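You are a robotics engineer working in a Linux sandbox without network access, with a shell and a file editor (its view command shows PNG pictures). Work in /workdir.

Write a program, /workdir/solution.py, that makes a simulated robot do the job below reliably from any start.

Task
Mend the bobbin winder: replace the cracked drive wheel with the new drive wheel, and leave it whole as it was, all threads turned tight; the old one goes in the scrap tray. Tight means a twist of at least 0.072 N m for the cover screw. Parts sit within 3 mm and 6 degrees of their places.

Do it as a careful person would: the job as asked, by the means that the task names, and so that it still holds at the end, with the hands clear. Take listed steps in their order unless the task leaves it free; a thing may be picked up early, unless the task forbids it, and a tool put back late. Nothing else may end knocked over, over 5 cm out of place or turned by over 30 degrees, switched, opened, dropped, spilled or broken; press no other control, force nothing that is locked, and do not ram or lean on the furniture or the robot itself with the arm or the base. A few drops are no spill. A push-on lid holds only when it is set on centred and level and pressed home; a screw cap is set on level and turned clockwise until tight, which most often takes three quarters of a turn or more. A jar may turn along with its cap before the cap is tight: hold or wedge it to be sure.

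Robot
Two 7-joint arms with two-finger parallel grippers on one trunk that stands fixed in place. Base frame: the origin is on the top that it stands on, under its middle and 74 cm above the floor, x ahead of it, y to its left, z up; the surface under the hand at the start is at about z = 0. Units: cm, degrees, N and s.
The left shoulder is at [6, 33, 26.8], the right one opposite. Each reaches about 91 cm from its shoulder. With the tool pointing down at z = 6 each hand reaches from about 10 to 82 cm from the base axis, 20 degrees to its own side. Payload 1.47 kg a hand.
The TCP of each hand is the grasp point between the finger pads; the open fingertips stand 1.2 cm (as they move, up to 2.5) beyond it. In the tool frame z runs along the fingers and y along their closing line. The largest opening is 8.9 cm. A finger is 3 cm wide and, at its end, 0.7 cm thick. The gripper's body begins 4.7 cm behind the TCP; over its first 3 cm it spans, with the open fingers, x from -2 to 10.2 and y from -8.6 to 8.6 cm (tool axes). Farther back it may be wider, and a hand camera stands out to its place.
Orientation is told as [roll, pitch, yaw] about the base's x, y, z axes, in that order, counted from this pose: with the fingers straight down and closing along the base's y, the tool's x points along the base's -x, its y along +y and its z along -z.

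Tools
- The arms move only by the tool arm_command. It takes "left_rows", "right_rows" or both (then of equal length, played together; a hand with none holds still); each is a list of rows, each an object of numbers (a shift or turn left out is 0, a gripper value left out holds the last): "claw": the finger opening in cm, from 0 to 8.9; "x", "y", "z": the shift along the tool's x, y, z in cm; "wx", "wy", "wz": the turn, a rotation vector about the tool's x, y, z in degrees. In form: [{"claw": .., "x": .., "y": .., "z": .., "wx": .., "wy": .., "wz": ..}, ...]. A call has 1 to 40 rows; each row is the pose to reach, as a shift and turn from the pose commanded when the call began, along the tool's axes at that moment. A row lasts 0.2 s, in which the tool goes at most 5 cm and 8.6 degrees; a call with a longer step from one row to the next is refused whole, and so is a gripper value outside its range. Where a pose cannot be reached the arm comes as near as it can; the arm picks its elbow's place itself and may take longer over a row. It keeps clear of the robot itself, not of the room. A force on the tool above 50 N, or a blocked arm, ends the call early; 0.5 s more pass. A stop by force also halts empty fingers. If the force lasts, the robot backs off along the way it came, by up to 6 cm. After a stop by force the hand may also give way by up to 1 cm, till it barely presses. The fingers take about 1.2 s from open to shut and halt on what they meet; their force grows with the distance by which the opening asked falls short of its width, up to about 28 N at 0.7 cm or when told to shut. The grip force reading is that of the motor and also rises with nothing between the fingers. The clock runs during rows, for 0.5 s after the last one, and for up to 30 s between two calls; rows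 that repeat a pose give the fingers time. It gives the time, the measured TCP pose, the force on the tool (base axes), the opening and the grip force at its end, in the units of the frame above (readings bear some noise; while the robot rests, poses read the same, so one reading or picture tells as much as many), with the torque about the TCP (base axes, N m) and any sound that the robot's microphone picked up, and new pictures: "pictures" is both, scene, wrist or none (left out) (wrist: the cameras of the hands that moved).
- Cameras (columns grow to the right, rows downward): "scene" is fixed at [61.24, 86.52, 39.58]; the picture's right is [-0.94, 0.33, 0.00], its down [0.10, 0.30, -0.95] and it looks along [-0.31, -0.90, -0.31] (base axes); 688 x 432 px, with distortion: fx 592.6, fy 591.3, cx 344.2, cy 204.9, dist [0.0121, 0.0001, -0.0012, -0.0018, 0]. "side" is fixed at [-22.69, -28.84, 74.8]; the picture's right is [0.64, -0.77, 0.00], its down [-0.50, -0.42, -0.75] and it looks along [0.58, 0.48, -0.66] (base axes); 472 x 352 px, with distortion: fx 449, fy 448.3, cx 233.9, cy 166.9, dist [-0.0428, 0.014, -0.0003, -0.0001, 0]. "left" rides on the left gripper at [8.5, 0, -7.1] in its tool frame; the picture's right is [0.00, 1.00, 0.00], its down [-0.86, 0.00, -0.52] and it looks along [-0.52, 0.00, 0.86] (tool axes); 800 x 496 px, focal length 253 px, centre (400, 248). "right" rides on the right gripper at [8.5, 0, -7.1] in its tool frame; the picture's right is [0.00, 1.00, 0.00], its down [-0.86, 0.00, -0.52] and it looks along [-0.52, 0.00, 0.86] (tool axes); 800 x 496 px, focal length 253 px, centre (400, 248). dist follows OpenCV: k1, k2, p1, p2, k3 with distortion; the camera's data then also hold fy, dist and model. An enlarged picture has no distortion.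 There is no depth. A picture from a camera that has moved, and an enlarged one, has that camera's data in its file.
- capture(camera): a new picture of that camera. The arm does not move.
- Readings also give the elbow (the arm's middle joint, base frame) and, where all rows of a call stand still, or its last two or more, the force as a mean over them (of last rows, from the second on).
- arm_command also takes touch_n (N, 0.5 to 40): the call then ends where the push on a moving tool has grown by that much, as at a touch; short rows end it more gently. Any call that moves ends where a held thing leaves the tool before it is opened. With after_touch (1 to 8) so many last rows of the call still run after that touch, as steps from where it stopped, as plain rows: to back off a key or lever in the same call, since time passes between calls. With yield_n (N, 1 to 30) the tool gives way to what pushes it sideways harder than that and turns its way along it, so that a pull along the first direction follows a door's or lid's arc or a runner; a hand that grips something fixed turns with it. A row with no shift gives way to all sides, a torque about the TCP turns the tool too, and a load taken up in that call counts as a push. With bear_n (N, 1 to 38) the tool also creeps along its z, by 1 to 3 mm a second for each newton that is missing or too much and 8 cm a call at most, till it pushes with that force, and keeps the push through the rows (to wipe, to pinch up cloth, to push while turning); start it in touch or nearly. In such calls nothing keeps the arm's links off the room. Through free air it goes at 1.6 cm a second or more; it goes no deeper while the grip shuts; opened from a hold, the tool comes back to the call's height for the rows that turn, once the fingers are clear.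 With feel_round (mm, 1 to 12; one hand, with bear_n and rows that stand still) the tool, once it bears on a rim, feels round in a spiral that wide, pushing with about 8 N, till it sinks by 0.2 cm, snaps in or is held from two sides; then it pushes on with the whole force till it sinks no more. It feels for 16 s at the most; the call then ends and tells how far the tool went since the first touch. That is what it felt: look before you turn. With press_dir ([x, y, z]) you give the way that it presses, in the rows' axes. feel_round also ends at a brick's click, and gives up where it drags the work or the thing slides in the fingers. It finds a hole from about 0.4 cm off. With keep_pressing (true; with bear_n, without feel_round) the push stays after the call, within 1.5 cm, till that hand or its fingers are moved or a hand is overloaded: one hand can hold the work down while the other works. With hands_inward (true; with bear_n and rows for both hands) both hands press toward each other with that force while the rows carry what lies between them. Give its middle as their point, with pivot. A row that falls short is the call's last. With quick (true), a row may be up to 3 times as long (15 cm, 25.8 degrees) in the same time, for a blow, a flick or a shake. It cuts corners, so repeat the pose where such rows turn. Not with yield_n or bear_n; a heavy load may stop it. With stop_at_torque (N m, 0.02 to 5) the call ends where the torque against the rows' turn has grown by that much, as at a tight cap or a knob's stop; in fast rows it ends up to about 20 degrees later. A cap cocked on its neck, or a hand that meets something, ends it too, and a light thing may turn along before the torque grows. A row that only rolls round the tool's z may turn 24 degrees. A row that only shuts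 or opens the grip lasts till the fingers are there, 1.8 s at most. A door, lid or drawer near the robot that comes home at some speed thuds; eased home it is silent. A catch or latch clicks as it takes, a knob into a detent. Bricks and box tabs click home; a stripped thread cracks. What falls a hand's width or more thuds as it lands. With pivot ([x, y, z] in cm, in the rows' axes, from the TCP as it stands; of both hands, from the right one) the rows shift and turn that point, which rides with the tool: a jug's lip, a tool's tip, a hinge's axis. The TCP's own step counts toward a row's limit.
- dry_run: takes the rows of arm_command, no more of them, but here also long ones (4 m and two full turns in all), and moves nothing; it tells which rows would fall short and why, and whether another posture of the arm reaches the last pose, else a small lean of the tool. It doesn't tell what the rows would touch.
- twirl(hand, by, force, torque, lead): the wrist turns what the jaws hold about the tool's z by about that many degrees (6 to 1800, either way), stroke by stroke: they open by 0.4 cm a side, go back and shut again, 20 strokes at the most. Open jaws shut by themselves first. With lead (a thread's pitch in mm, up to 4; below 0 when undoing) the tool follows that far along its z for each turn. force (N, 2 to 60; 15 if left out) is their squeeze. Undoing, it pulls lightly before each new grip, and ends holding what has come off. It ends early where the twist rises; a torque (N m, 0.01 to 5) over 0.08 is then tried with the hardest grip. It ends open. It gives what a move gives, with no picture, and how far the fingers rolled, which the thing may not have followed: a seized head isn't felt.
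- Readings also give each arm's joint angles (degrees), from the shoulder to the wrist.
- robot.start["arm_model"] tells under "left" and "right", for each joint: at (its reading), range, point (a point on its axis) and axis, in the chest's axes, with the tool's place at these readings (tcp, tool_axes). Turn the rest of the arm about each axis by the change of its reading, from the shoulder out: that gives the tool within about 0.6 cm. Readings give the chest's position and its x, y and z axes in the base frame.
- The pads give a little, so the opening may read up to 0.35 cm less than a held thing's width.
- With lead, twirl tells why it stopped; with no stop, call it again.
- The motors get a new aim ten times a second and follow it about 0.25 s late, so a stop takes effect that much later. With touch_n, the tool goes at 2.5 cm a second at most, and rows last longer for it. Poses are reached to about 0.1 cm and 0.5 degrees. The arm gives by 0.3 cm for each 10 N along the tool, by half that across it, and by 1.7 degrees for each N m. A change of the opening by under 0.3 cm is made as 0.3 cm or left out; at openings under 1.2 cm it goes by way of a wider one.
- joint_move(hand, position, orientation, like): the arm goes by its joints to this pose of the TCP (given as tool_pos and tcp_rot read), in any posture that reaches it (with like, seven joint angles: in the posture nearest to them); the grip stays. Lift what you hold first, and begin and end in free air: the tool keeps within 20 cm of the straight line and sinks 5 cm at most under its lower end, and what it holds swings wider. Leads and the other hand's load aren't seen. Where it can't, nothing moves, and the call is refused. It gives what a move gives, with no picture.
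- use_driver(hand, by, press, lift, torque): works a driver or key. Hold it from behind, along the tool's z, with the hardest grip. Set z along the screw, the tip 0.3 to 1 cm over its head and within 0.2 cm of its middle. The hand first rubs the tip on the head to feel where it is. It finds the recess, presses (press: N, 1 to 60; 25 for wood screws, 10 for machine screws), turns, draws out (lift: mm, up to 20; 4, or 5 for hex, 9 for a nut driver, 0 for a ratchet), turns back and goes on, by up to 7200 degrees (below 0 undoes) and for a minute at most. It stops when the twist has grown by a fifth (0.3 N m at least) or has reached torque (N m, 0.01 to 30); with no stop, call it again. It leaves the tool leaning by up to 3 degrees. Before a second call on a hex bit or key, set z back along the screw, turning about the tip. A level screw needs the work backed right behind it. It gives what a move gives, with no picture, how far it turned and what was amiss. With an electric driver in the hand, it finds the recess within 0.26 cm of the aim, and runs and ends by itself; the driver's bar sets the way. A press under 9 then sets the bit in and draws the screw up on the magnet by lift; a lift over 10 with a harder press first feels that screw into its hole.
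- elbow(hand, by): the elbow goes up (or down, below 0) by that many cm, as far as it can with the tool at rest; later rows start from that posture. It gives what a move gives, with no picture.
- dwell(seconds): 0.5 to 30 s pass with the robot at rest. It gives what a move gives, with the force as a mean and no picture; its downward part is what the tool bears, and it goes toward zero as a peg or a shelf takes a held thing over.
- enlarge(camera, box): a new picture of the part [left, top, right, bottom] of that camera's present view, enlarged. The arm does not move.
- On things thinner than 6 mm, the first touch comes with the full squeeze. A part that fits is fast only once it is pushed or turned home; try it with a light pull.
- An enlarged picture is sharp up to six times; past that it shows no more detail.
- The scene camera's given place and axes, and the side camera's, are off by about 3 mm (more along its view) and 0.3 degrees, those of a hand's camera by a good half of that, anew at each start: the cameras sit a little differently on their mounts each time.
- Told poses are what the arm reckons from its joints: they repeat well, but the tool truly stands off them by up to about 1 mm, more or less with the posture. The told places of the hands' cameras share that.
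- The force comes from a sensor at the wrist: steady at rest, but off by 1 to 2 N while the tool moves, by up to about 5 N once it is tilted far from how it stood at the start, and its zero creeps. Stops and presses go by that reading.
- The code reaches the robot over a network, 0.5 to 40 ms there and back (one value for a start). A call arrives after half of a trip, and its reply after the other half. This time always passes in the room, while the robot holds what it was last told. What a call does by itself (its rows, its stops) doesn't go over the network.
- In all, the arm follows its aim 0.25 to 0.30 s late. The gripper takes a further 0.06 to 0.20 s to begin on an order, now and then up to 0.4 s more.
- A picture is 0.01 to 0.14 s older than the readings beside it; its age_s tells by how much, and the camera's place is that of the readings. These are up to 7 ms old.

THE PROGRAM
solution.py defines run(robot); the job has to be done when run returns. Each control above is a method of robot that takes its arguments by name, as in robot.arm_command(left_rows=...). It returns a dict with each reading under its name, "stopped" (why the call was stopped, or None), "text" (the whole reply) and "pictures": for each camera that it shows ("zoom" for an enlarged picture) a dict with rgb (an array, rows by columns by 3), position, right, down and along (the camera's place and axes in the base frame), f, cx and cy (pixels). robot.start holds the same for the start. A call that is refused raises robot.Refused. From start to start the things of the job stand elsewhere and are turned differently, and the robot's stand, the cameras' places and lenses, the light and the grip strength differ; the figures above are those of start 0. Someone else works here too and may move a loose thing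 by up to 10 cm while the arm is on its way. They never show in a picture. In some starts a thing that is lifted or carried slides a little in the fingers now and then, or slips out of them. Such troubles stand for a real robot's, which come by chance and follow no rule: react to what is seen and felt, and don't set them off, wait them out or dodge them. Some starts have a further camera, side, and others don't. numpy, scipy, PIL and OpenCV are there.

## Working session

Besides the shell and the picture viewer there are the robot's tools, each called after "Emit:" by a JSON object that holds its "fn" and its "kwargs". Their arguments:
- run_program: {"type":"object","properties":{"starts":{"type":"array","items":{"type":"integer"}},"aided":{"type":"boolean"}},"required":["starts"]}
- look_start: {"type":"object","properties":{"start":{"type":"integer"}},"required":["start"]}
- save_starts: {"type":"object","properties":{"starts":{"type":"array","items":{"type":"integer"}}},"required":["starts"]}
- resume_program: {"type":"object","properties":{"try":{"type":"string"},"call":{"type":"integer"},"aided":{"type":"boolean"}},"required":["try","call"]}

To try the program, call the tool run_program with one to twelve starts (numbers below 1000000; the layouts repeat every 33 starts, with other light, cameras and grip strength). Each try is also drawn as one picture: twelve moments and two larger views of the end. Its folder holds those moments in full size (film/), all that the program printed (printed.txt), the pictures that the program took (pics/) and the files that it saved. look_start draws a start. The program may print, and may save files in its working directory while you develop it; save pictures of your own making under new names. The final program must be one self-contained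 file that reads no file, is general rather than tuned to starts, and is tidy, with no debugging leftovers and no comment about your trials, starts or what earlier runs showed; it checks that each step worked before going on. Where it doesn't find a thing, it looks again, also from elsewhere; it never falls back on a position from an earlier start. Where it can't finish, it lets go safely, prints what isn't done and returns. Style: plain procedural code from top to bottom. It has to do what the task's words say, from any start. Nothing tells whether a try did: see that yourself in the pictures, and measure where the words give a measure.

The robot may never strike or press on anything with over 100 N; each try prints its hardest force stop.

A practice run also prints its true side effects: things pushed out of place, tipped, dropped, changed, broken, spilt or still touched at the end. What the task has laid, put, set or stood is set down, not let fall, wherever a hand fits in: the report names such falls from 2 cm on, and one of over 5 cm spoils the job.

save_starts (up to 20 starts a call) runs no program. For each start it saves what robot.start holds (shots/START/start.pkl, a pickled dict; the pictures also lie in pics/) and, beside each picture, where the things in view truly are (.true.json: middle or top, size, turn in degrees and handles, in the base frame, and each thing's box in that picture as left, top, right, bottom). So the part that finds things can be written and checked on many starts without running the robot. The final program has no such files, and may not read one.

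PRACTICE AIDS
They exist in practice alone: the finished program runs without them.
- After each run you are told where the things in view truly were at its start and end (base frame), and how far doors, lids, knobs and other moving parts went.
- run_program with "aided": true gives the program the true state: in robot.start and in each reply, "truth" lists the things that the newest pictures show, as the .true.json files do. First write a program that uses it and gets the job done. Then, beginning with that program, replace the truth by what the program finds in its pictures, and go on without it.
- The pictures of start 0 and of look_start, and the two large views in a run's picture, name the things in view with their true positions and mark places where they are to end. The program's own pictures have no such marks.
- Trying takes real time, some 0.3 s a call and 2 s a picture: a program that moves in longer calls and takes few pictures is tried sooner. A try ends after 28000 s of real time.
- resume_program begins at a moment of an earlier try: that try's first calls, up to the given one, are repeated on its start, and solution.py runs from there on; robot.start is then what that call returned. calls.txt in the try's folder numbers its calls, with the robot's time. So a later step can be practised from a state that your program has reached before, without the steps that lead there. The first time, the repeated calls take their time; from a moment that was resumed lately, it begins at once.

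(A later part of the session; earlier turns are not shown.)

Emit:
{"fn": "run_program", "kwargs": {"starts": [0,2,8,15], "aided": true}}

```text
start 0: the program ran to its end; ended at 80 s after 73 calls; force stops 0; side effects: none; picture: runs/023_start0/film.png
truly, at the start (base frame, cm): bobbin winder middle [18.6, 1.2, 5.5], turned -88.0 degrees; new drive wheel middle [41.3, 9.1, 1.1], turned -4.0 degrees; wheel cover middle [18.5, 4.2, 6.9], turned -88.0 degrees; bobbin middle [18.5, 4.2, 10.0], turned -88.0 degrees; cover screw middle [18.4, 8.6, 8.0], turned -88.0 degrees; bobbin collar middle [18.5, 4.2, 9.0], turned -88.0 degrees; scrap top [35.8, 27.7, 0.4], turned -109.0 degrees; leaflet middle [56.7, 11.9, 13.3], turned -93.0 degrees; scrap tray middle [35.8, 27.7, 1.1], turned -109.0 degrees; cross screwdriver middle [34.1, -24.1, 7.8], turned -90.0 degrees
truly, at the end (base frame, cm): bobbin winder middle [18.6, 1.2, 5.5], turned -88.0 degrees; new drive wheel middle [41.3, 9.1, 1.1], turned -4.0 degrees; wheel cover middle [18.5, 4.2, 6.9], turned -89.0 degrees; bobbin middle [33.5, 0.2, 0.6], turned -107.0 degrees; cover screw middle [18.4, 8.6, 8.0], turned -88.0 degrees; cover screw middle [18.6, -0.2, 8.0], turned -88.0 degrees; bobbin collar middle [31.5, 9.2, 0.5], turned 89.0 degrees; scrap top [35.8, 27.7, 0.4], turned -109.0 degrees; scrap tray middle [35.8, 27.7, 1.1], turned -109.0 degrees; leaflet middle [56.7, 11.9, 13.3], turned -93.0 degrees; cross screwdriver middle [34.1, -24.1, 7.8], turned -90.0 degrees
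Stopped: (dev stop). Not done: undo the first screw; undo the second screw; stand the screwdriver aside; take the cover off; lay the cracked wheel in the scrap tray; fit the new wheel; put the cover on; tighten the first screw; tighten the second screw; put the screwdriver back; put the collar on; press the collar home; put the bobbin on.
t 79.6 cpu 10

start 2: the program ran to its end; ended at 138 s after 86 calls; force stops 6, the hardest at 69 N; side effects: none; picture: runs/023_start2/film.png
truly, at the start (base frame, cm): bobbin winder middle [14.2, -17.8, 5.5], turned -50.0 degrees; new drive wheel middle [24.4, -4.5, 1.1], turned -119.0 degrees; wheel cover middle [12.2, -15.5, 6.9], turned -50.0 degrees; bobbin middle [12.2, -15.5, 10.0], turned -50.0 degrees; cover screw middle [9.4, -12.2, 8.0], turned -50.0 degrees; cover screw middle [15.1, -18.9, 8.0], turned -50.0 degrees; bobbin collar middle [12.2, -15.5, 9.0], turned -50.0 degrees; scrap top [16.5, 3.5, 0.4], turned -30.0 degrees; cross screwdriver middle [49.2, -31.6, 7.8], turned -45.0 degrees; leaflet middle [49.7, 3.1, 13.3], turned -35.0 degrees; scrap tray middle [16.5, 3.5, 1.1], turned -30.0 degrees
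truly, at the end (base frame, cm): bobbin winder middle [14.2, -17.8, 5.5], turned -50.0 degrees; new drive wheel middle [24.4, -4.5, 1.1], turned -119.0 degrees; wheel cover middle [12.2, -15.5, 6.9], turned -50.0 degrees; bobbin middle [12.2, -15.5, 10.0], turned -50.0 degrees; cover screw middle [9.4, -12.2, 8.0], turned -50.0 degrees; cover screw middle [15.1, -18.9, 8.0], turned -50.0 degrees; bobbin collar middle [12.2, -15.5, 9.0], turned -50.0 degrees; scrap top [16.5, 3.5, 0.4], turned -30.0 degrees; cross screwdriver middle [49.2, -31.6, 7.8], turned -45.0 degrees; leaflet middle [49.7, 3.1, 13.3], turned -35.0 degrees
Trying again: the left hand was stopped on its way: stopped in row 3 (left hand): the force on the tool passed its limit at 69 N (the readings are from after the stop); the commanded pose is now the measured one.
  t 13.6 step 0
Trying again: the left hand was stopped on its way: stopped in row 3 (left hand): the force on the tool passed its limit at 69 N (the readings are from after the stop); the commanded pose is now the measured one.
  t 30.0 step 0
Trying again: the left hand was stopped on its way: stopped in row 3 (left hand): the force on the tool passed its limit at 68 N (the readings are from after the stop); the commanded pose is now the measured one.
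  t 51.4 step 0
Trying again: the left hand was stopped on its way: stopped in row 3 (left hand): the force on the tool passed its limit at 63 N (the readings are from after the stop); the commanded pose is now the measured one.
  t 76.2 step 0
Trying again: the left hand was stopped on its way: stopped in row 3 (left hand): the force on the tool passed its limit at 64 N (the readings are from after the stop); the commanded pose is now the measured one.
  t 105.2 step 0
Stopped: the left hand was stopped on its way: stopped in row 3 (left hand): the force on the tool passed its limit at 64 N (the readings are from after the stop); the commanded pose is now the measured one. Not done: find the things; measure the winder; take the bobbin off; pull the collar off; undo the first screw; undo the second screw; stand the screwdriver aside; take the cover off; lay the cracked wheel in the scrap tray; fit the new wheel; put the cover on; tighten the first screw; tighten the second screw; put the screwdriver back; put the collar on; press the collar home; put the bobbin on.
t 138.4 cpu 98

start 8: the program ran to its end; ended at 137 s after 86 calls; force stops 6, the hardest at 64 N; side effects: none; picture: runs/023_start8/film.png
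truly, at the start (base frame, cm): bobbin winder middle [34.6, -17.0, 5.5], turned -3.0 degrees; new drive wheel middle [38.2, -45.8, 1.1], turned 40.0 degrees; wheel cover middle [31.6, -16.8, 6.9], turned -3.0 degrees; bobbin middle [31.6, -16.8, 10.0], turned -3.0 degrees; cover screw middle [27.2, -16.6, 8.0], turned -3.0 degrees; cover screw middle [36.0, -17.0, 8.0], turned -3.0 degrees; bobbin collar middle [31.6, -16.8, 9.0], turned -3.0 degrees; scrap top [16.9, -3.8, 0.4], turned -58.0 degrees; cross screwdriver middle [51.2, -29.6, 7.8], turned -42.0 degrees; leaflet middle [47.0, 11.9, 13.3], turned -39.0 degrees; scrap tray middle [16.9, -3.8, 1.1], turned -58.0 degrees
truly, at the end (base frame, cm): bobbin winder middle [34.6, -17.0, 5.5], turned -3.0 degrees; new drive wheel middle [38.2, -45.8, 1.1], turned 40.0 degrees; wheel cover middle [31.6, -16.8, 6.9], turned -3.0 degrees; bobbin middle [31.6, -16.8, 10.0], turned -3.0 degrees; cover screw middle [27.2, -16.6, 8.0], turned -3.0 degrees; cover screw middle [36.0, -17.0, 8.0], turned -3.0 degrees; bobbin collar middle [31.6, -16.8, 9.0], turned -3.0 degrees; scrap top [16.9, -3.8, 0.4], turned -58.0 degrees; cross screwdriver middle [51.2, -29.6, 7.8], turned -42.0 degrees; leaflet middle [47.0, 11.9, 13.3], turned -39.0 degrees
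Trying again: the left hand was stopped on its way: stopped in row 3 (left hand): the force on the tool passed its limit at 63 N (the readings are from after the stop); the commanded pose is now the measured one.
  t 13.4 step 0
Trying again: the left hand was stopped on its way: stopped in row 3 (left hand): the force on the tool passed its limit at 61 N (the readings are from after the stop); the commanded pose is now the measured one.
  t 29.5 step 0
Trying again: the left hand was stopped on its way: stopped in row 3 (left hand): the force on the tool passed its limit at 64 N (the readings are from after the stop); the commanded pose is now the measured one.
  t 51.1 step 0
Trying again: the left hand was stopped on its way: stopped in row 3 (left hand): the force on the tool passed its limit at 63 N (the readings are from after the stop); the commanded pose is now the measured one.
  t 76.1 step 0
Trying again: the left hand was stopped on its way: stopped in row 3 (left hand): the force on the tool passed its limit at 61 N (the readings are from after the stop); the commanded pose is now the measured one.
  t 104.5 step 0
Stopped: the left hand was stopped on its way: stopped in row 3 (left hand): the force on the tool passed its limit at 62 N (the readings are from after the stop); the commanded pose is now the measured one. Not done: find the things; measure the winder; take the bobbin off; pull the collar off; undo the first screw; undo the second screw; stand the screwdriver aside; take the cover off; lay the cracked wheel in the scrap tray; fit the new wheel; put the cover on; tighten the first screw; tighten the second screw; put the screwdriver back; put the collar on; press the collar home; put the bobbin on.
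t 137.0 cpu 97

start 15: the program ran to its end; ended at 136 s after 86 calls; force stops 6, the hardest at 89 N; side effects: none; picture: runs/023_start15/film.png
truly, at the start (base frame, cm): bobbin winder middle [24.1, -23.5, 5.5], turned 11.0 degrees; new drive wheel middle [29.3, -44.9, 1.1], turned 14.0 degrees; wheel cover middle [21.2, -24.1, 6.9], turned 11.0 degrees; bobbin middle [21.2, -24.1, 10.0], turned 11.0 degrees; cover screw middle [16.9, -24.9, 8.0], turned 11.0 degrees; cover screw middle [25.5, -23.2, 8.0], turned 11.0 degrees; bobbin collar middle [21.2, -24.0, 9.0], turned 11.0 degrees; scrap top [9.3, -11.3, 0.4], turned -47.0 degrees; leaflet middle [44.3, 7.7, 13.3], turned -54.0 degrees; cross screwdriver middle [52.9, -29.9, 7.8], turned -38.0 degrees
truly, at the end (base frame, cm): bobbin winder middle [24.1, -23.5, 5.5], turned 11.0 degrees; new drive wheel middle [29.3, -44.9, 1.1], turned 14.0 degrees; wheel cover middle [21.2, -24.1, 6.9], turned 11.0 degrees; bobbin middle [21.2, -24.1, 10.0], turned 11.0 degrees; cover screw middle [16.9, -24.9, 8.0], turned 11.0 degrees; cover screw middle [25.5, -23.2, 8.0], turned 11.0 degrees; bobbin collar middle [21.2, -24.0, 9.0], turned 11.0 degrees; scrap top [9.3, -11.3, 0.4], turned -47.0 degrees; cross screwdriver middle [52.9, -29.9, 7.8], turned -38.0 degrees; leaflet middle [44.3, 7.7, 13.3], turned -54.0 degrees
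Trying again: the left hand was stopped on its way: stopped in row 3 (left hand): the force on the tool passed its limit at 89 N (the readings are from after the stop); the commanded pose is now the measured one.
  t 13.5 step 0
Trying again: the left hand was stopped on its way: stopped in row 3 (left hand): the force on the tool passed its limit at 66 N (the readings are from after the stop); the commanded pose is now the measured one.
  t 29.6 step 0
Trying again: the left hand was stopped on its way: stopped in row 3 (left hand): the force on the tool passed its limit at 64 N (the readings are from after the stop); the commanded pose is now the measured one.
  t 50.4 step 0
Trying again: the left hand was stopped on its way: stopped in row 3 (left hand): the force on the tool passed its limit at 82 N (the readings are from after the stop); the commanded pose is now the measured one.
  t 74.5 step 0
Trying again: the left hand was stopped on its way: stopped in row 3 (left hand): the force on the tool passed its limit at 82 N (the readings are from after the stop); the commanded pose is now the measured one.
  t 102.7 step 0
Stopped: the left hand was stopped on its way: stopped in row 3 (left hand): the force on the tool passed its limit at 82 N (the readings are from after the stop); the commanded pose is now the measured one. Not done: find the things; measure the winder; take the bobbin off; pull the collar off; undo the first screw; undo the second screw; stand the screwdriver aside; take the cover off; lay the cracked wheel in the scrap tray; fit the new wheel; put the cover on; tighten the first screw; tighten the second screw; put the screwdriver back; put the collar on; press the collar home; put the bobbin on.
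t 135.5 cpu 97
```

```bash
cd /workdir && head -30 runs/023_start8/log.txt | cut -c1-260; ls runs/023_start8/film
```

```text
   0.0 #0 STEP None survey ()
   0.8 #1     l 1  [38.63, -6.34, 33.95] [0.0, 0.0, 0.0] F [-0.5, 0.4, -0.5] T 0.01 w 8.87 el 55 J7 -130   
   1.5 #2     r 1  [55.03, -33.07, 34.11] [0.1, -0.2, -0.1] F [0.1, -0.4, 0.1] T 0.0 w 8.87 el 52 J7 -155   
   3.7 #4     l 8 {'quick': True} [35.64, 20.99, 40.0] [-0.1, 12.2, 157.9] F [-0.3, -0.3, -0.1] T 0.01 w 8.87 el 53 J7 -1   
   6.4 #8     r 10 {'quick': True} [37.94, -33.0, 39.98] [0.0, 12.2, 179.6] F [0.2, -0.1, 0.2] T 0.0 w 8.87 el 52 J7 16   
   6.4 #9   search winder 001_wide 0.39 [ 31.77 -16.28   0.  ] -4
   6.4 #9   search winder 002_wide 0.56 [ 31.77 -16.9    0.  ] -4
   6.4 #9   search tray 001_wide 0.81 [16.92 -3.72  0.  ] 120
   6.4 #9   search tray 002_wide 0.39 [17.29 -3.72  0.  ] 114
   6.4 #9   search stand 001_wide 0.0 [ 45.53 -16.48   0.  ] 88
   6.4 #9   search stand 002_wide 0.58 [ 51.24 -29.81   0.  ] -40
   6.4 #9   search new wheel 001_wide 0.29 [ 38. -45.   0.] 0
   6.4 #9   search new wheel 002_wide 0.53 [ 38.4 -46.    0. ] 0
   6.4 #9   search leaflet 004_wide 0.66 [41.  5.  0.] -39
  13.4 #11     l 3 {'quick': True} [39.24, 30.01, 41.28] [-7.3, 12.5, 170.2] F [0.5, 1.2, -1.1] T -0.01 w 2.31 el 54 J7 2  stopped in row 3 (left hand): the force on the tool passed its limit at 63 N (the readings are from after the stop); the commanded pose i
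  13.4 #11 MISHAP <run_path>.Mishap: the left hand was stopped on its way: stopped in row 3 (left hand): the force on the tool passed its limit at 63 N (the readings are from after the stop); the commanded pose is now the measured one
  13.4 #13    truth [('in winder', [34.6, -17.0, 5.5], -3.0, 0), ('ive wheel', [38.2, -45.8, 1.1], 40.0, 0), ('eel cover', [31.6, -16.8, 6.9], -3.0, 0), ('bobbin', [31.6, -16.8, 10.0], -3.0, 0), ('ver screw', [27.2, -16.6, 8.0], -3.0, 0), ('ver screw', [36.0, 
  14.2 #14     r 1  [37.99, -33.0, 39.97] [0.0, 12.1, 179.9] F [0.2, -0.1, 0.0] T -0.01 w 8.87 el 52 J7 16   ['stops so far: 1, the hardest at 63 N']
  15.1 #15     r 2  [37.9, -32.98, 44.97] [0.0, 12.1, 179.9] F [0.3, 0.0, -0.3] T 0.0 w 8.87 el 53 J7 15   ['stops so far: 1, the hardest at 63 N']
  15.8 #16     l 1  [39.17, 29.63, 41.35] [-5.0, 12.3, 171.8] F [-0.9, -2.4, -0.5] T 0.06 w 5.0 el 54 J7 3   ['stops so far: 1, the hardest at 63 N']
  16.6 #17     r 1  [37.91, -33.0, 44.96] [0.0, 12.1, 179.8] F [0.1, -0.1, -0.2] T 0.0 w 8.87 el 53 J7 15   ['stops so far: 1, the hardest at 63 N']
  17.5 #19     l 2 {'quick': True} [35.68, 21.03, 40.08] [0.1, 12.3, 158.1] F [-0.2, -0.2, -0.5] T 0.02 w 5.03 el 53 J7 -1   ['stops so far: 1, the hardest at 63 N']
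  18.3 #23     r 1 {'quick': True} [38.06, -33.02, 39.96] [0.0, 12.0, 179.9] F [-0.2, -0.4, -0.2] T 0.01 w 8.87 el 52 J7 15   ['stops so far: 1, the hardest at 63 N']
  18.3 #24   search winder 001_wide 0.39 [ 31.77 -16.28   0.  ] -4
  18.3 #24   search winder 002_wide 0.56 [ 31.77 -16.9    0.  ] -4
  18.3 #24   search winder 005_wide 0.4 [ 31.77 -16.28   0.  ] -4
  18.3 #24   search winder 006_wide 0.57 [ 31.77 -16.9    0.  ] -4
  18.3 #24   search tray 001_wide 0.81 [16.92 -3.72  0.  ] 120
  18.3 #24   search tray 002_wide 0.39 [17.29 -3.72  0.  ] 114
  18.3 #24   search tray 005_wide 0.8 [16.92 -3.72  0.  ] 120
00_0s.png
01_6s.png
02_13s.png
03_28s.png
04_30s.png
05_50s.png
06_51s.png
07_75s.png
08_76s.png
09_103s.png
10_136s.png
11_137s.png
```

View /workdir/runs/023_start8/film.png

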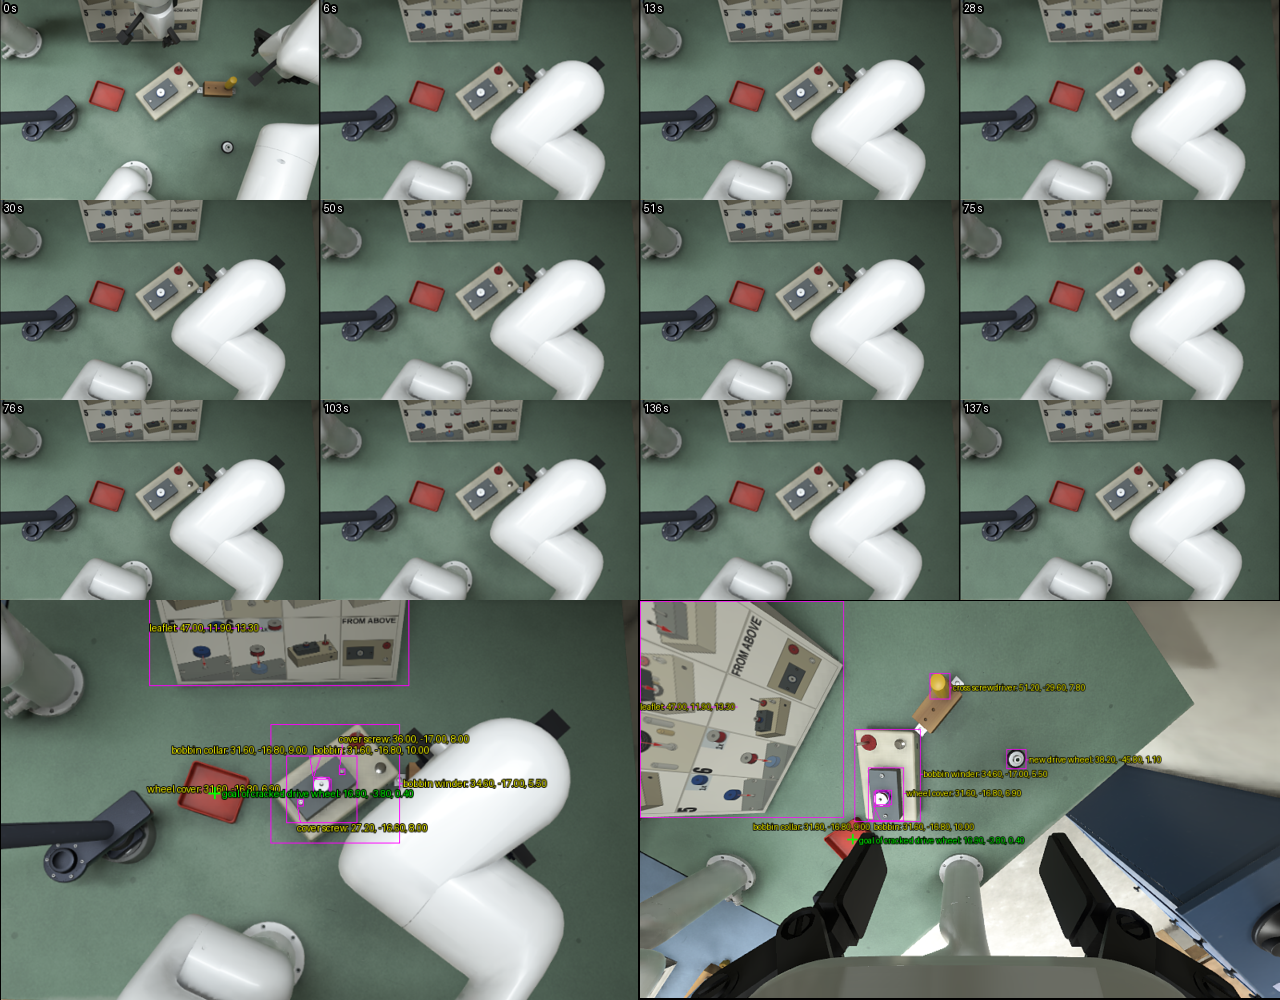

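```bash
cd /workdir; sed -n '14,200p' runs/023_start0/log.txt | cut -c1-330 | sed 's/the commanded pose.*//; s/stopped in row/ROW/'
```

```text
   7.0 #9   search leaflet 004_wide 0.64 [47. 12.  0.] -93
  15.9 #11     l 9 {'quick': True} [23.07, 62.35, 42.06] [0.1, 11.8, -120.0] F [0.1, -0.1, 0.0] T 0.0 w 0.0 el 54 J7 6   
  15.9 #11 STEP None calibrate ()
  18.5 #14     r 9 {'quick': True} [18.5, 3.86, 18.02] [0.0, 0.0, -100.1] F [0.0, 0.0, 0.1] T 0.0 w 8.88 el 56 J7 -19   
  18.5 #15   fit 005_winder [0. 0. 0.] {'winder': 0.74, 'old wheel': 0.0, 'cover': 0.31, 'collar': 0.85, 'bobbin': 0.62, 'first screw': 0.92, 'second screw': 0.68, 'all': 0.63} ('winder', array([-0.08,  0.14,  0.01, -0.  , -0.  , -0.22])) ('cover', array([ 0.01,  0.02,  0.01, -0.  ,  0.  ,  0.17])) ('collar', array([-0.03, -0.  
  18.5 #15   fit 005_winder [0.5 0.  0. ] {'winder': 0.14, 'old wheel': 0.0, 'cover': 0.3, 'collar': 0.33, 'bobbin': 0.29, 'first screw': 0.49, 'second screw': 0.4, 'all': 0.33} ('winder', array([ 0.39,  0.03,  0.  , -0.  ,  0.  , -0.72])) ('cover', array([-0.  , -0.  ,  0.  , -0.  , -0.  ,  0.09]))
  18.5 #15   fit 005_winder [-0.5  0.   0. ] {'winder': 0.52, 'old wheel': 0.0, 'cover': 0.53, 'collar': 0.55, 'bobbin': 0.65, 'first screw': 0.94, 'second screw': 0.44, 'all': 0.6} ('winder', array([-0.14,  0.09,  0.01, -0.  , -0.  , -0.03])) ('cover', array([ 0.04, -0.  ,  0.03, -0.  , -0.  , -0.33])) ('first screw', array([0.
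  18.5 #15   fit 005_winder [0.  0.5 0. ] {'winder': 0.57, 'old wheel': 0.0, 'cover': 0.49, 'collar': 0.47, 'bobbin': 0.36, 'first screw': 0.63, 'second screw': 0.71, 'all': 0.51} ('winder', array([-0.03,  0.38, -0.  , -0.  ,  0.  , -0.58])) ('cover', array([ 0.02,  0.01,  0.  , -0.  ,  0.  , -0.08])) ('bobbin', array([-0.03, -0
  18.5 #15   fit 005_winder [ 0.  -0.5  0. ] {'winder': 0.24, 'old wheel': 0.0, 'cover': 0.28, 'collar': 0.47, 'bobbin': 0.27, 'first screw': 0.53, 'second screw': 0.27, 'all': 0.34} ('winder', array([-0.06, -0.39,  0.  ,  0.  ,  0.  ,  0.35])) ('second screw', array([ 0.01, -0.  ,  0.04]))
  18.5 #15   measured winder True [18.5   3.95  0.01] -88.2 [8.94, 8.86] [('in winder', [18.6, 1.2, 5.5], -88.0, 0), ('ive wheel', [41.3, 9.1, 1.1], -4.0, 0), ('eel cover', [18.5, 4.2, 6.9], -88.0, 0), ('bobbin', [18.5, 4.2, 10.0], -88.0, 0), ('ver screw', [18.4, 8.6, 8.0], -88.0, 0), ('ver screw', [18.6, -0.2, 8.0], -88.0, 0), 
  21.7 #18     r 6 {'quick': True} [18.5, 3.96, 18.0] [0.1, -0.1, 15.6] F [0.0, -0.1, 0.2] T 0.0 w 8.88 el 56 J7 -130   
  24.7 #21     r 12 {'quick': True} [18.51, 3.92, 18.01] [0.0, -0.1, 144.8] F [0.3, 0.1, 0.2] T 0.01 w 8.88 el 55 J7 87   
  24.7 #22   fit 008_winder {'winder': 0.73, 'old wheel': 0.0, 'cover': 0.95, 'collar': 0.92, 'bobbin': 0.94, 'first screw': 0.89, 'second screw': 0.7, 'all': 0.89} ('winder', array([ 0.01,  0.22,  0.  ,  0.  ,  0.  , -0.38])) ('cover', array([-0.01, -0.02, -0.  ,  0.  ,  0.  , -0.23])) ('collar', array([0.02, 0.  , 0.04])) ('fi
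  24.7 #22 STEP bobbin park ()
  27.1 #25     r 5 {'quick': True} [18.52, 4.14, 18.66] [0.0, -0.1, -119.8] F [0.2, -0.1, 0.0] T 0.0 w 4.61 el 56 J7 0   
  27.1 #26   fit 009_winder [0. 0. 0.] {'winder': 0.86, 'old wheel': 0.0, 'cover': 0.96, 'collar': 0.9, 'bobbin': 0.94, 'first screw': 0.9, 'second screw': 0.76, 'all': 0.91} ('winder', array([-0.04,  0.01,  0.01,  0.  ,  0.  ,  0.05])) ('cover', array([ 0.  ,  0.01,  0.01, -0.  ,  0.  , -0.08])) ('first screw', array([0.  , 0. 
  27.1 #26   measured winder True [18.48  4.18  0.02] -88.6 [8.81, 8.74] [('in winder', [18.6, 1.2, 5.5], -88.0, 0), ('ive wheel', [41.3, 9.1, 1.1], -4.0, 0), ('eel cover', [18.5, 4.2, 6.9], -88.0, 0), ('bobbin', [18.5, 4.2, 10.0], -88.0, 0), ('ver screw', [18.4, 8.6, 8.0], -88.0, 0), ('ver screw', [18.6, -0.2, 8.0], -88.0, 0), 
  28.2 #28     r 1 {'quick': True} [18.45, 4.18, 16.21] [0.1, -0.1, -120.1] F [0.3, -0.3, 0.3] T 0.0 w 4.61 el 56 J7 2   
  28.9 #29     r 1  [18.45, 4.23, 13.73] [0.0, -0.1, -120.1] F [0.1, 0.0, 0.3] T 0.01 w 4.61 el 56 J7 4   
  30.3 #30     r 4 {'touch_n': 5} [18.46, 4.17, 12.12] [0.0, -0.1, -120.1] F [0.1, 0.0, 0.1] T 0.01 w 4.61 el 56 J7 5   
  31.6 #31     r 1  [18.46, 4.16, 12.11] [0.0, -0.1, -120.1] F [0.1, 0.2, 0.2] T 0.01 w 2.48 el 56 J7 5   
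  33.4 #32     r 6 {'touch_n': 9} [18.47, 4.18, 14.94] [0.0, -0.1, -120.1] F [0.2, 0.2, -0.2] T 0.0 w 2.48 el 56 J7 3 ('held', array([18.48,  4.2 , 12.25]))  
  35.8 #35     r 8 {'quick': True} [33.52, 0.28, 4.92] [0.2, -0.1, -140.0] F [0.2, 0.1, 0.2] T 0.01 w 2.48 el 54 J7 21 ('held', array([33.55,  0.29,  2.23]))  
  38.5 #36     r 11 {'touch_n': 3} [33.56, 0.13, 2.69] [-0.1, 0.2, -140.0] F [0.2, -0.1, 0.2] T 0.0 w 2.48 el 53 J7 23 ('held', array([33.59,  0.16, -0.  ])) ROW 11 (right hand): the force on the tool changed by as much as was asked; 
  39.6 #37     r 1  [33.47, 0.17, 2.69] [-0.1, 0.2, -140.0] F [0.2, 0.1, 0.2] T 0.0 w 4.56 el 53 J7 24   
  40.4 #38     r 1  [33.4, 0.16, 4.85] [-0.1, 0.3, -140.0] F [0.3, 0.1, 0.0] T -0.01 w 4.56 el 54 J7 20   
  40.4 #38 STEP collar park ()
  43.1 #40     r 10 {'quick': True} [41.33, -25.89, 27.94] [-0.1, 11.8, -168.5] F [-0.3, 0.0, 0.7] T 0.03 w 4.56 el 54 J7 -7   
  43.1 #41       unreachable left 22 [16.26 -0.25 11.19] 63 left hand would fall short: row 19, 20, 21, 22 (row 19: the arm would meet the other arm; short by 4.3 cm and 9.0 degrees; no clear posture reaches the last pose from here; it does with the tool turned by [-5.0, -10.0, -11.0] degrees about the base axes)
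  47.0 #45     l 12 {'quick': True} [24.24, 15.71, 16.36] [0.2, -45.0, -116.7] F [0.3, 0.4, -0.2] T 0.0 w 0.0 el 54 J7 39   
  47.0 #45         OFF [-0.03 -0.06  0.17] [-0.1 -0.   0.1]
  48.0 #46     l 2  [20.63, 8.64, 12.87] [0.1, -45.0, -116.7] F [0.2, 0.1, -0.3] T -0.01 w 0.0 el 53 J7 43   
  48.0 #46         OFF [-0.06  0.03  0.18] [ 0.  -0.   0.1]
  50.2 #47     l 8 {'touch_n': 4} [20.58, 8.55, 11.17] [0.2, -45.0, -116.7] F [0.3, 0.6, 0.9] T -0.01 w 0.0 el 54 J7 40  ROW 8 (left hand): the force on the tool changed by as much as was asked; 
  52.7 #48     l 10 {'bear_n': 30, 'keep_pressing': True} [20.65, 8.59, 11.11] [-0.2, -45.7, -116.8] F [-9.7, 4.5, 27.6] T -0.1 w 0.0 el 54 J7 39   
  56.5 #51     r 12 {'quick': True} [18.54, 4.19, 21.37] [0.3, -0.2, 63.4] F [0.2, 0.0, 0.1] T 0.0 w 4.89 el 56 J7 -176   
  56.5 #51         OFF [0.07 0.01 0.15] [-0.3  -0.2   0.05]
  56.5 #52   fit 010_winder [0. 0. 0.] {'winder': 0.73, 'old wheel': 0.0, 'cover': 0.87, 'collar': 0.86, 'first screw': 0.68, 'second screw': 0.87, 'all': 0.83} ('winder', array([ 0.04,  0.02, -0.  , -0.  , -0.  , -0.12])) ('cover', array([-0.01, -0.  , -0.  ,  0.  , -0.  ,  0.13])) ('second screw', array([-0.  ,  0.01,  0.09]))
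  56.5 #52   measured winder True [18.52  4.2   0.01] -88.7 [8.82, 8.83] [('in winder', [18.6, 1.2, 5.5], -88.0, 0), ('ive wheel', [41.3, 9.1, 1.1], -4.0, 0), ('eel cover', [18.5, 4.2, 6.9], -88.0, 0), ('bobbin', [33.5, 0.2, 0.6], -107.0, 0), ('ver screw', [18.4, 8.6, 8.0], -88.0, 0), ('ver screw', [18.6, -0.2, 8.0], -88.0, 0), 
  58.6 #54     r 2 {'quick': True} [18.56, 4.18, 15.14] [0.3, -0.2, 63.4] F [0.1, 0.2, 0.1] T -0.01 w 4.89 el 56 J7 -175   
  59.5 #55     r 1  [18.51, 4.23, 12.64] [0.3, -0.1, 63.4] F [0.1, 0.1, 0.1] T 0.01 w 4.89 el 57 J7 -174   
  60.6 #56     r 3 {'touch_n': 5} [18.54, 4.25, 11.28] [-0.2, -0.1, 63.4] F [0.0, 0.0, 0.1] T 0.0 w 4.89 el 56 J7 -173   
  62.1 #57     r 1  [18.52, 4.26, 11.3] [-0.2, -0.1, 63.4] F [-0.1, 0.0, 0.4] T 0.0 w 2.95 el 56 J7 -173   
  65.9 #58     r 16  [18.48, 4.25, 15.08] [-0.3, -0.2, 63.4] F [-0.1, 0.1, -0.2] T 0.0 w 2.93 el 56 J7 -174 ('held', array([18.5 ,  4.19, 12.37]))  ['heard: pop']
  67.4 #59     r 1  [18.53, 4.27, 18.02] [-0.3, -0.2, 63.4] F [0.2, -0.1, -0.1] T 0.01 w 2.93 el 57 J7 -175 ('held', array([18.55,  4.21, 15.31]))  
  68.6 #60     l 3  [24.13, 15.75, 15.29] [0.3, -44.7, -116.2] F [0.5, 0.6, 0.2] T -0.01 w 0.0 el 54 J7 39 ('held', array([18.54,  4.21, 15.32]))  
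  68.6 #60         OFF [-0.14 -0.02 -0.9 ] [-0.55  0.3  -0.25]
  71.5 #62     l 12 {'quick': True} [23.04, 62.36, 42.25] [-0.1, 12.2, -120.2] F [0.0, 0.0, 0.0] T -0.01 w 0.0 el 54 J7 6 ('held', array([18.54,  4.21, 15.32]))  
  71.5 #62         OFF [ 0.04 -0.08  0.25] [0.06 0.2  0.2 ]
  71.5 #63       unreachable right 12 [14.55 19.15  2.71] -100 right hand would fall short: row 7, 8, 9, 10, 11, 12 (row 7: the arm would meet the other arm; short by 1.0 cm and 9.0 degrees; no clear posture reaches the last pose from here; it does with the tool turned by [3.0, 15.0, 0.0] degrees about the base axes)
  71.5 #64       unreachable right 11 [14.57 19.16  2.71] -80 right hand would fall short: row 8, 9, 10, 11 (row 8: the arm would meet the other arm; short by 2.5 cm and 20.0 degrees; no clear posture reaches the last pose from here; it does with the tool turned by [-3.0, 15.0, 0.0] degrees about the base axes)
  71.5 #65       unreachable right 10 [14.58 19.18  2.71] -60 right hand would fall short: row 7, 8, 9, 10 (row 7: the arm would meet the other arm; short by 2.5 cm and 18.0 degrees; no clear posture reaches the last pose from here; it does with the tool turned by [4.0, 14.0, 0.0] degrees about the base axes)
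  71.5 #66       unreachable right 9 [14.58 19.2   2.71] -40 right hand would fall short: row 6, 7, 8, 9 (row 6: the arm would meet the other arm; short by 2.4 cm and 14.0 degrees; no clear posture reaches the last pose from here; it does with the tool turned by [-1.0, 15.0, 0.0] degrees about the base axes)
  71.5 #67       unreachable right 8 [14.58 19.22  2.71] -20 right hand would fall short: row 5, 6, 7, 8 (row 5: the arm would meet the other arm; short by 2.5 cm and 11.0 degrees; no clear posture reaches the last pose from here; it does with the tool turned by [-6.0, 14.0, 0.0] degrees about the base axes)
  75.1 #70     r 12 {'quick': True} [31.48, 9.15, 4.81] [-0.3, -0.3, -119.9] F [0.2, -0.1, 0.1] T -0.01 w 2.93 el 52 J7 1 ('held', array([31.46,  9.2 ,  2.1 ]))  
  77.7 #71     r 11 {'touch_n': 3} [31.49, 9.12, 2.8] [-0.3, -0.2, -119.9] F [0.4, 0.0, 0.3] T 0.0 w 2.93 el 52 J7 1 ('held', array([31.47,  9.18,  0.09])) ROW 10 (right hand): the force on the tool changed by as much as was asked; 
  78.8 #72     r 1  [31.49, 9.12, 2.79] [-0.3, -0.2, -119.9] F [0.2, -0.1, 0.0] T 0.0 w 4.84 el 52 J7 1   
  79.6 #73     r 1  [31.44, 9.04, 4.78] [-0.3, -0.2, -119.9] F [0.1, 0.0, -0.1] T 0.0 w 4.84 el 52 J7 1   
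  79.6 #73 STEP driver undo ('first screw',)
  79.6 #73 END [0, 16, 25, 40, 80]
```

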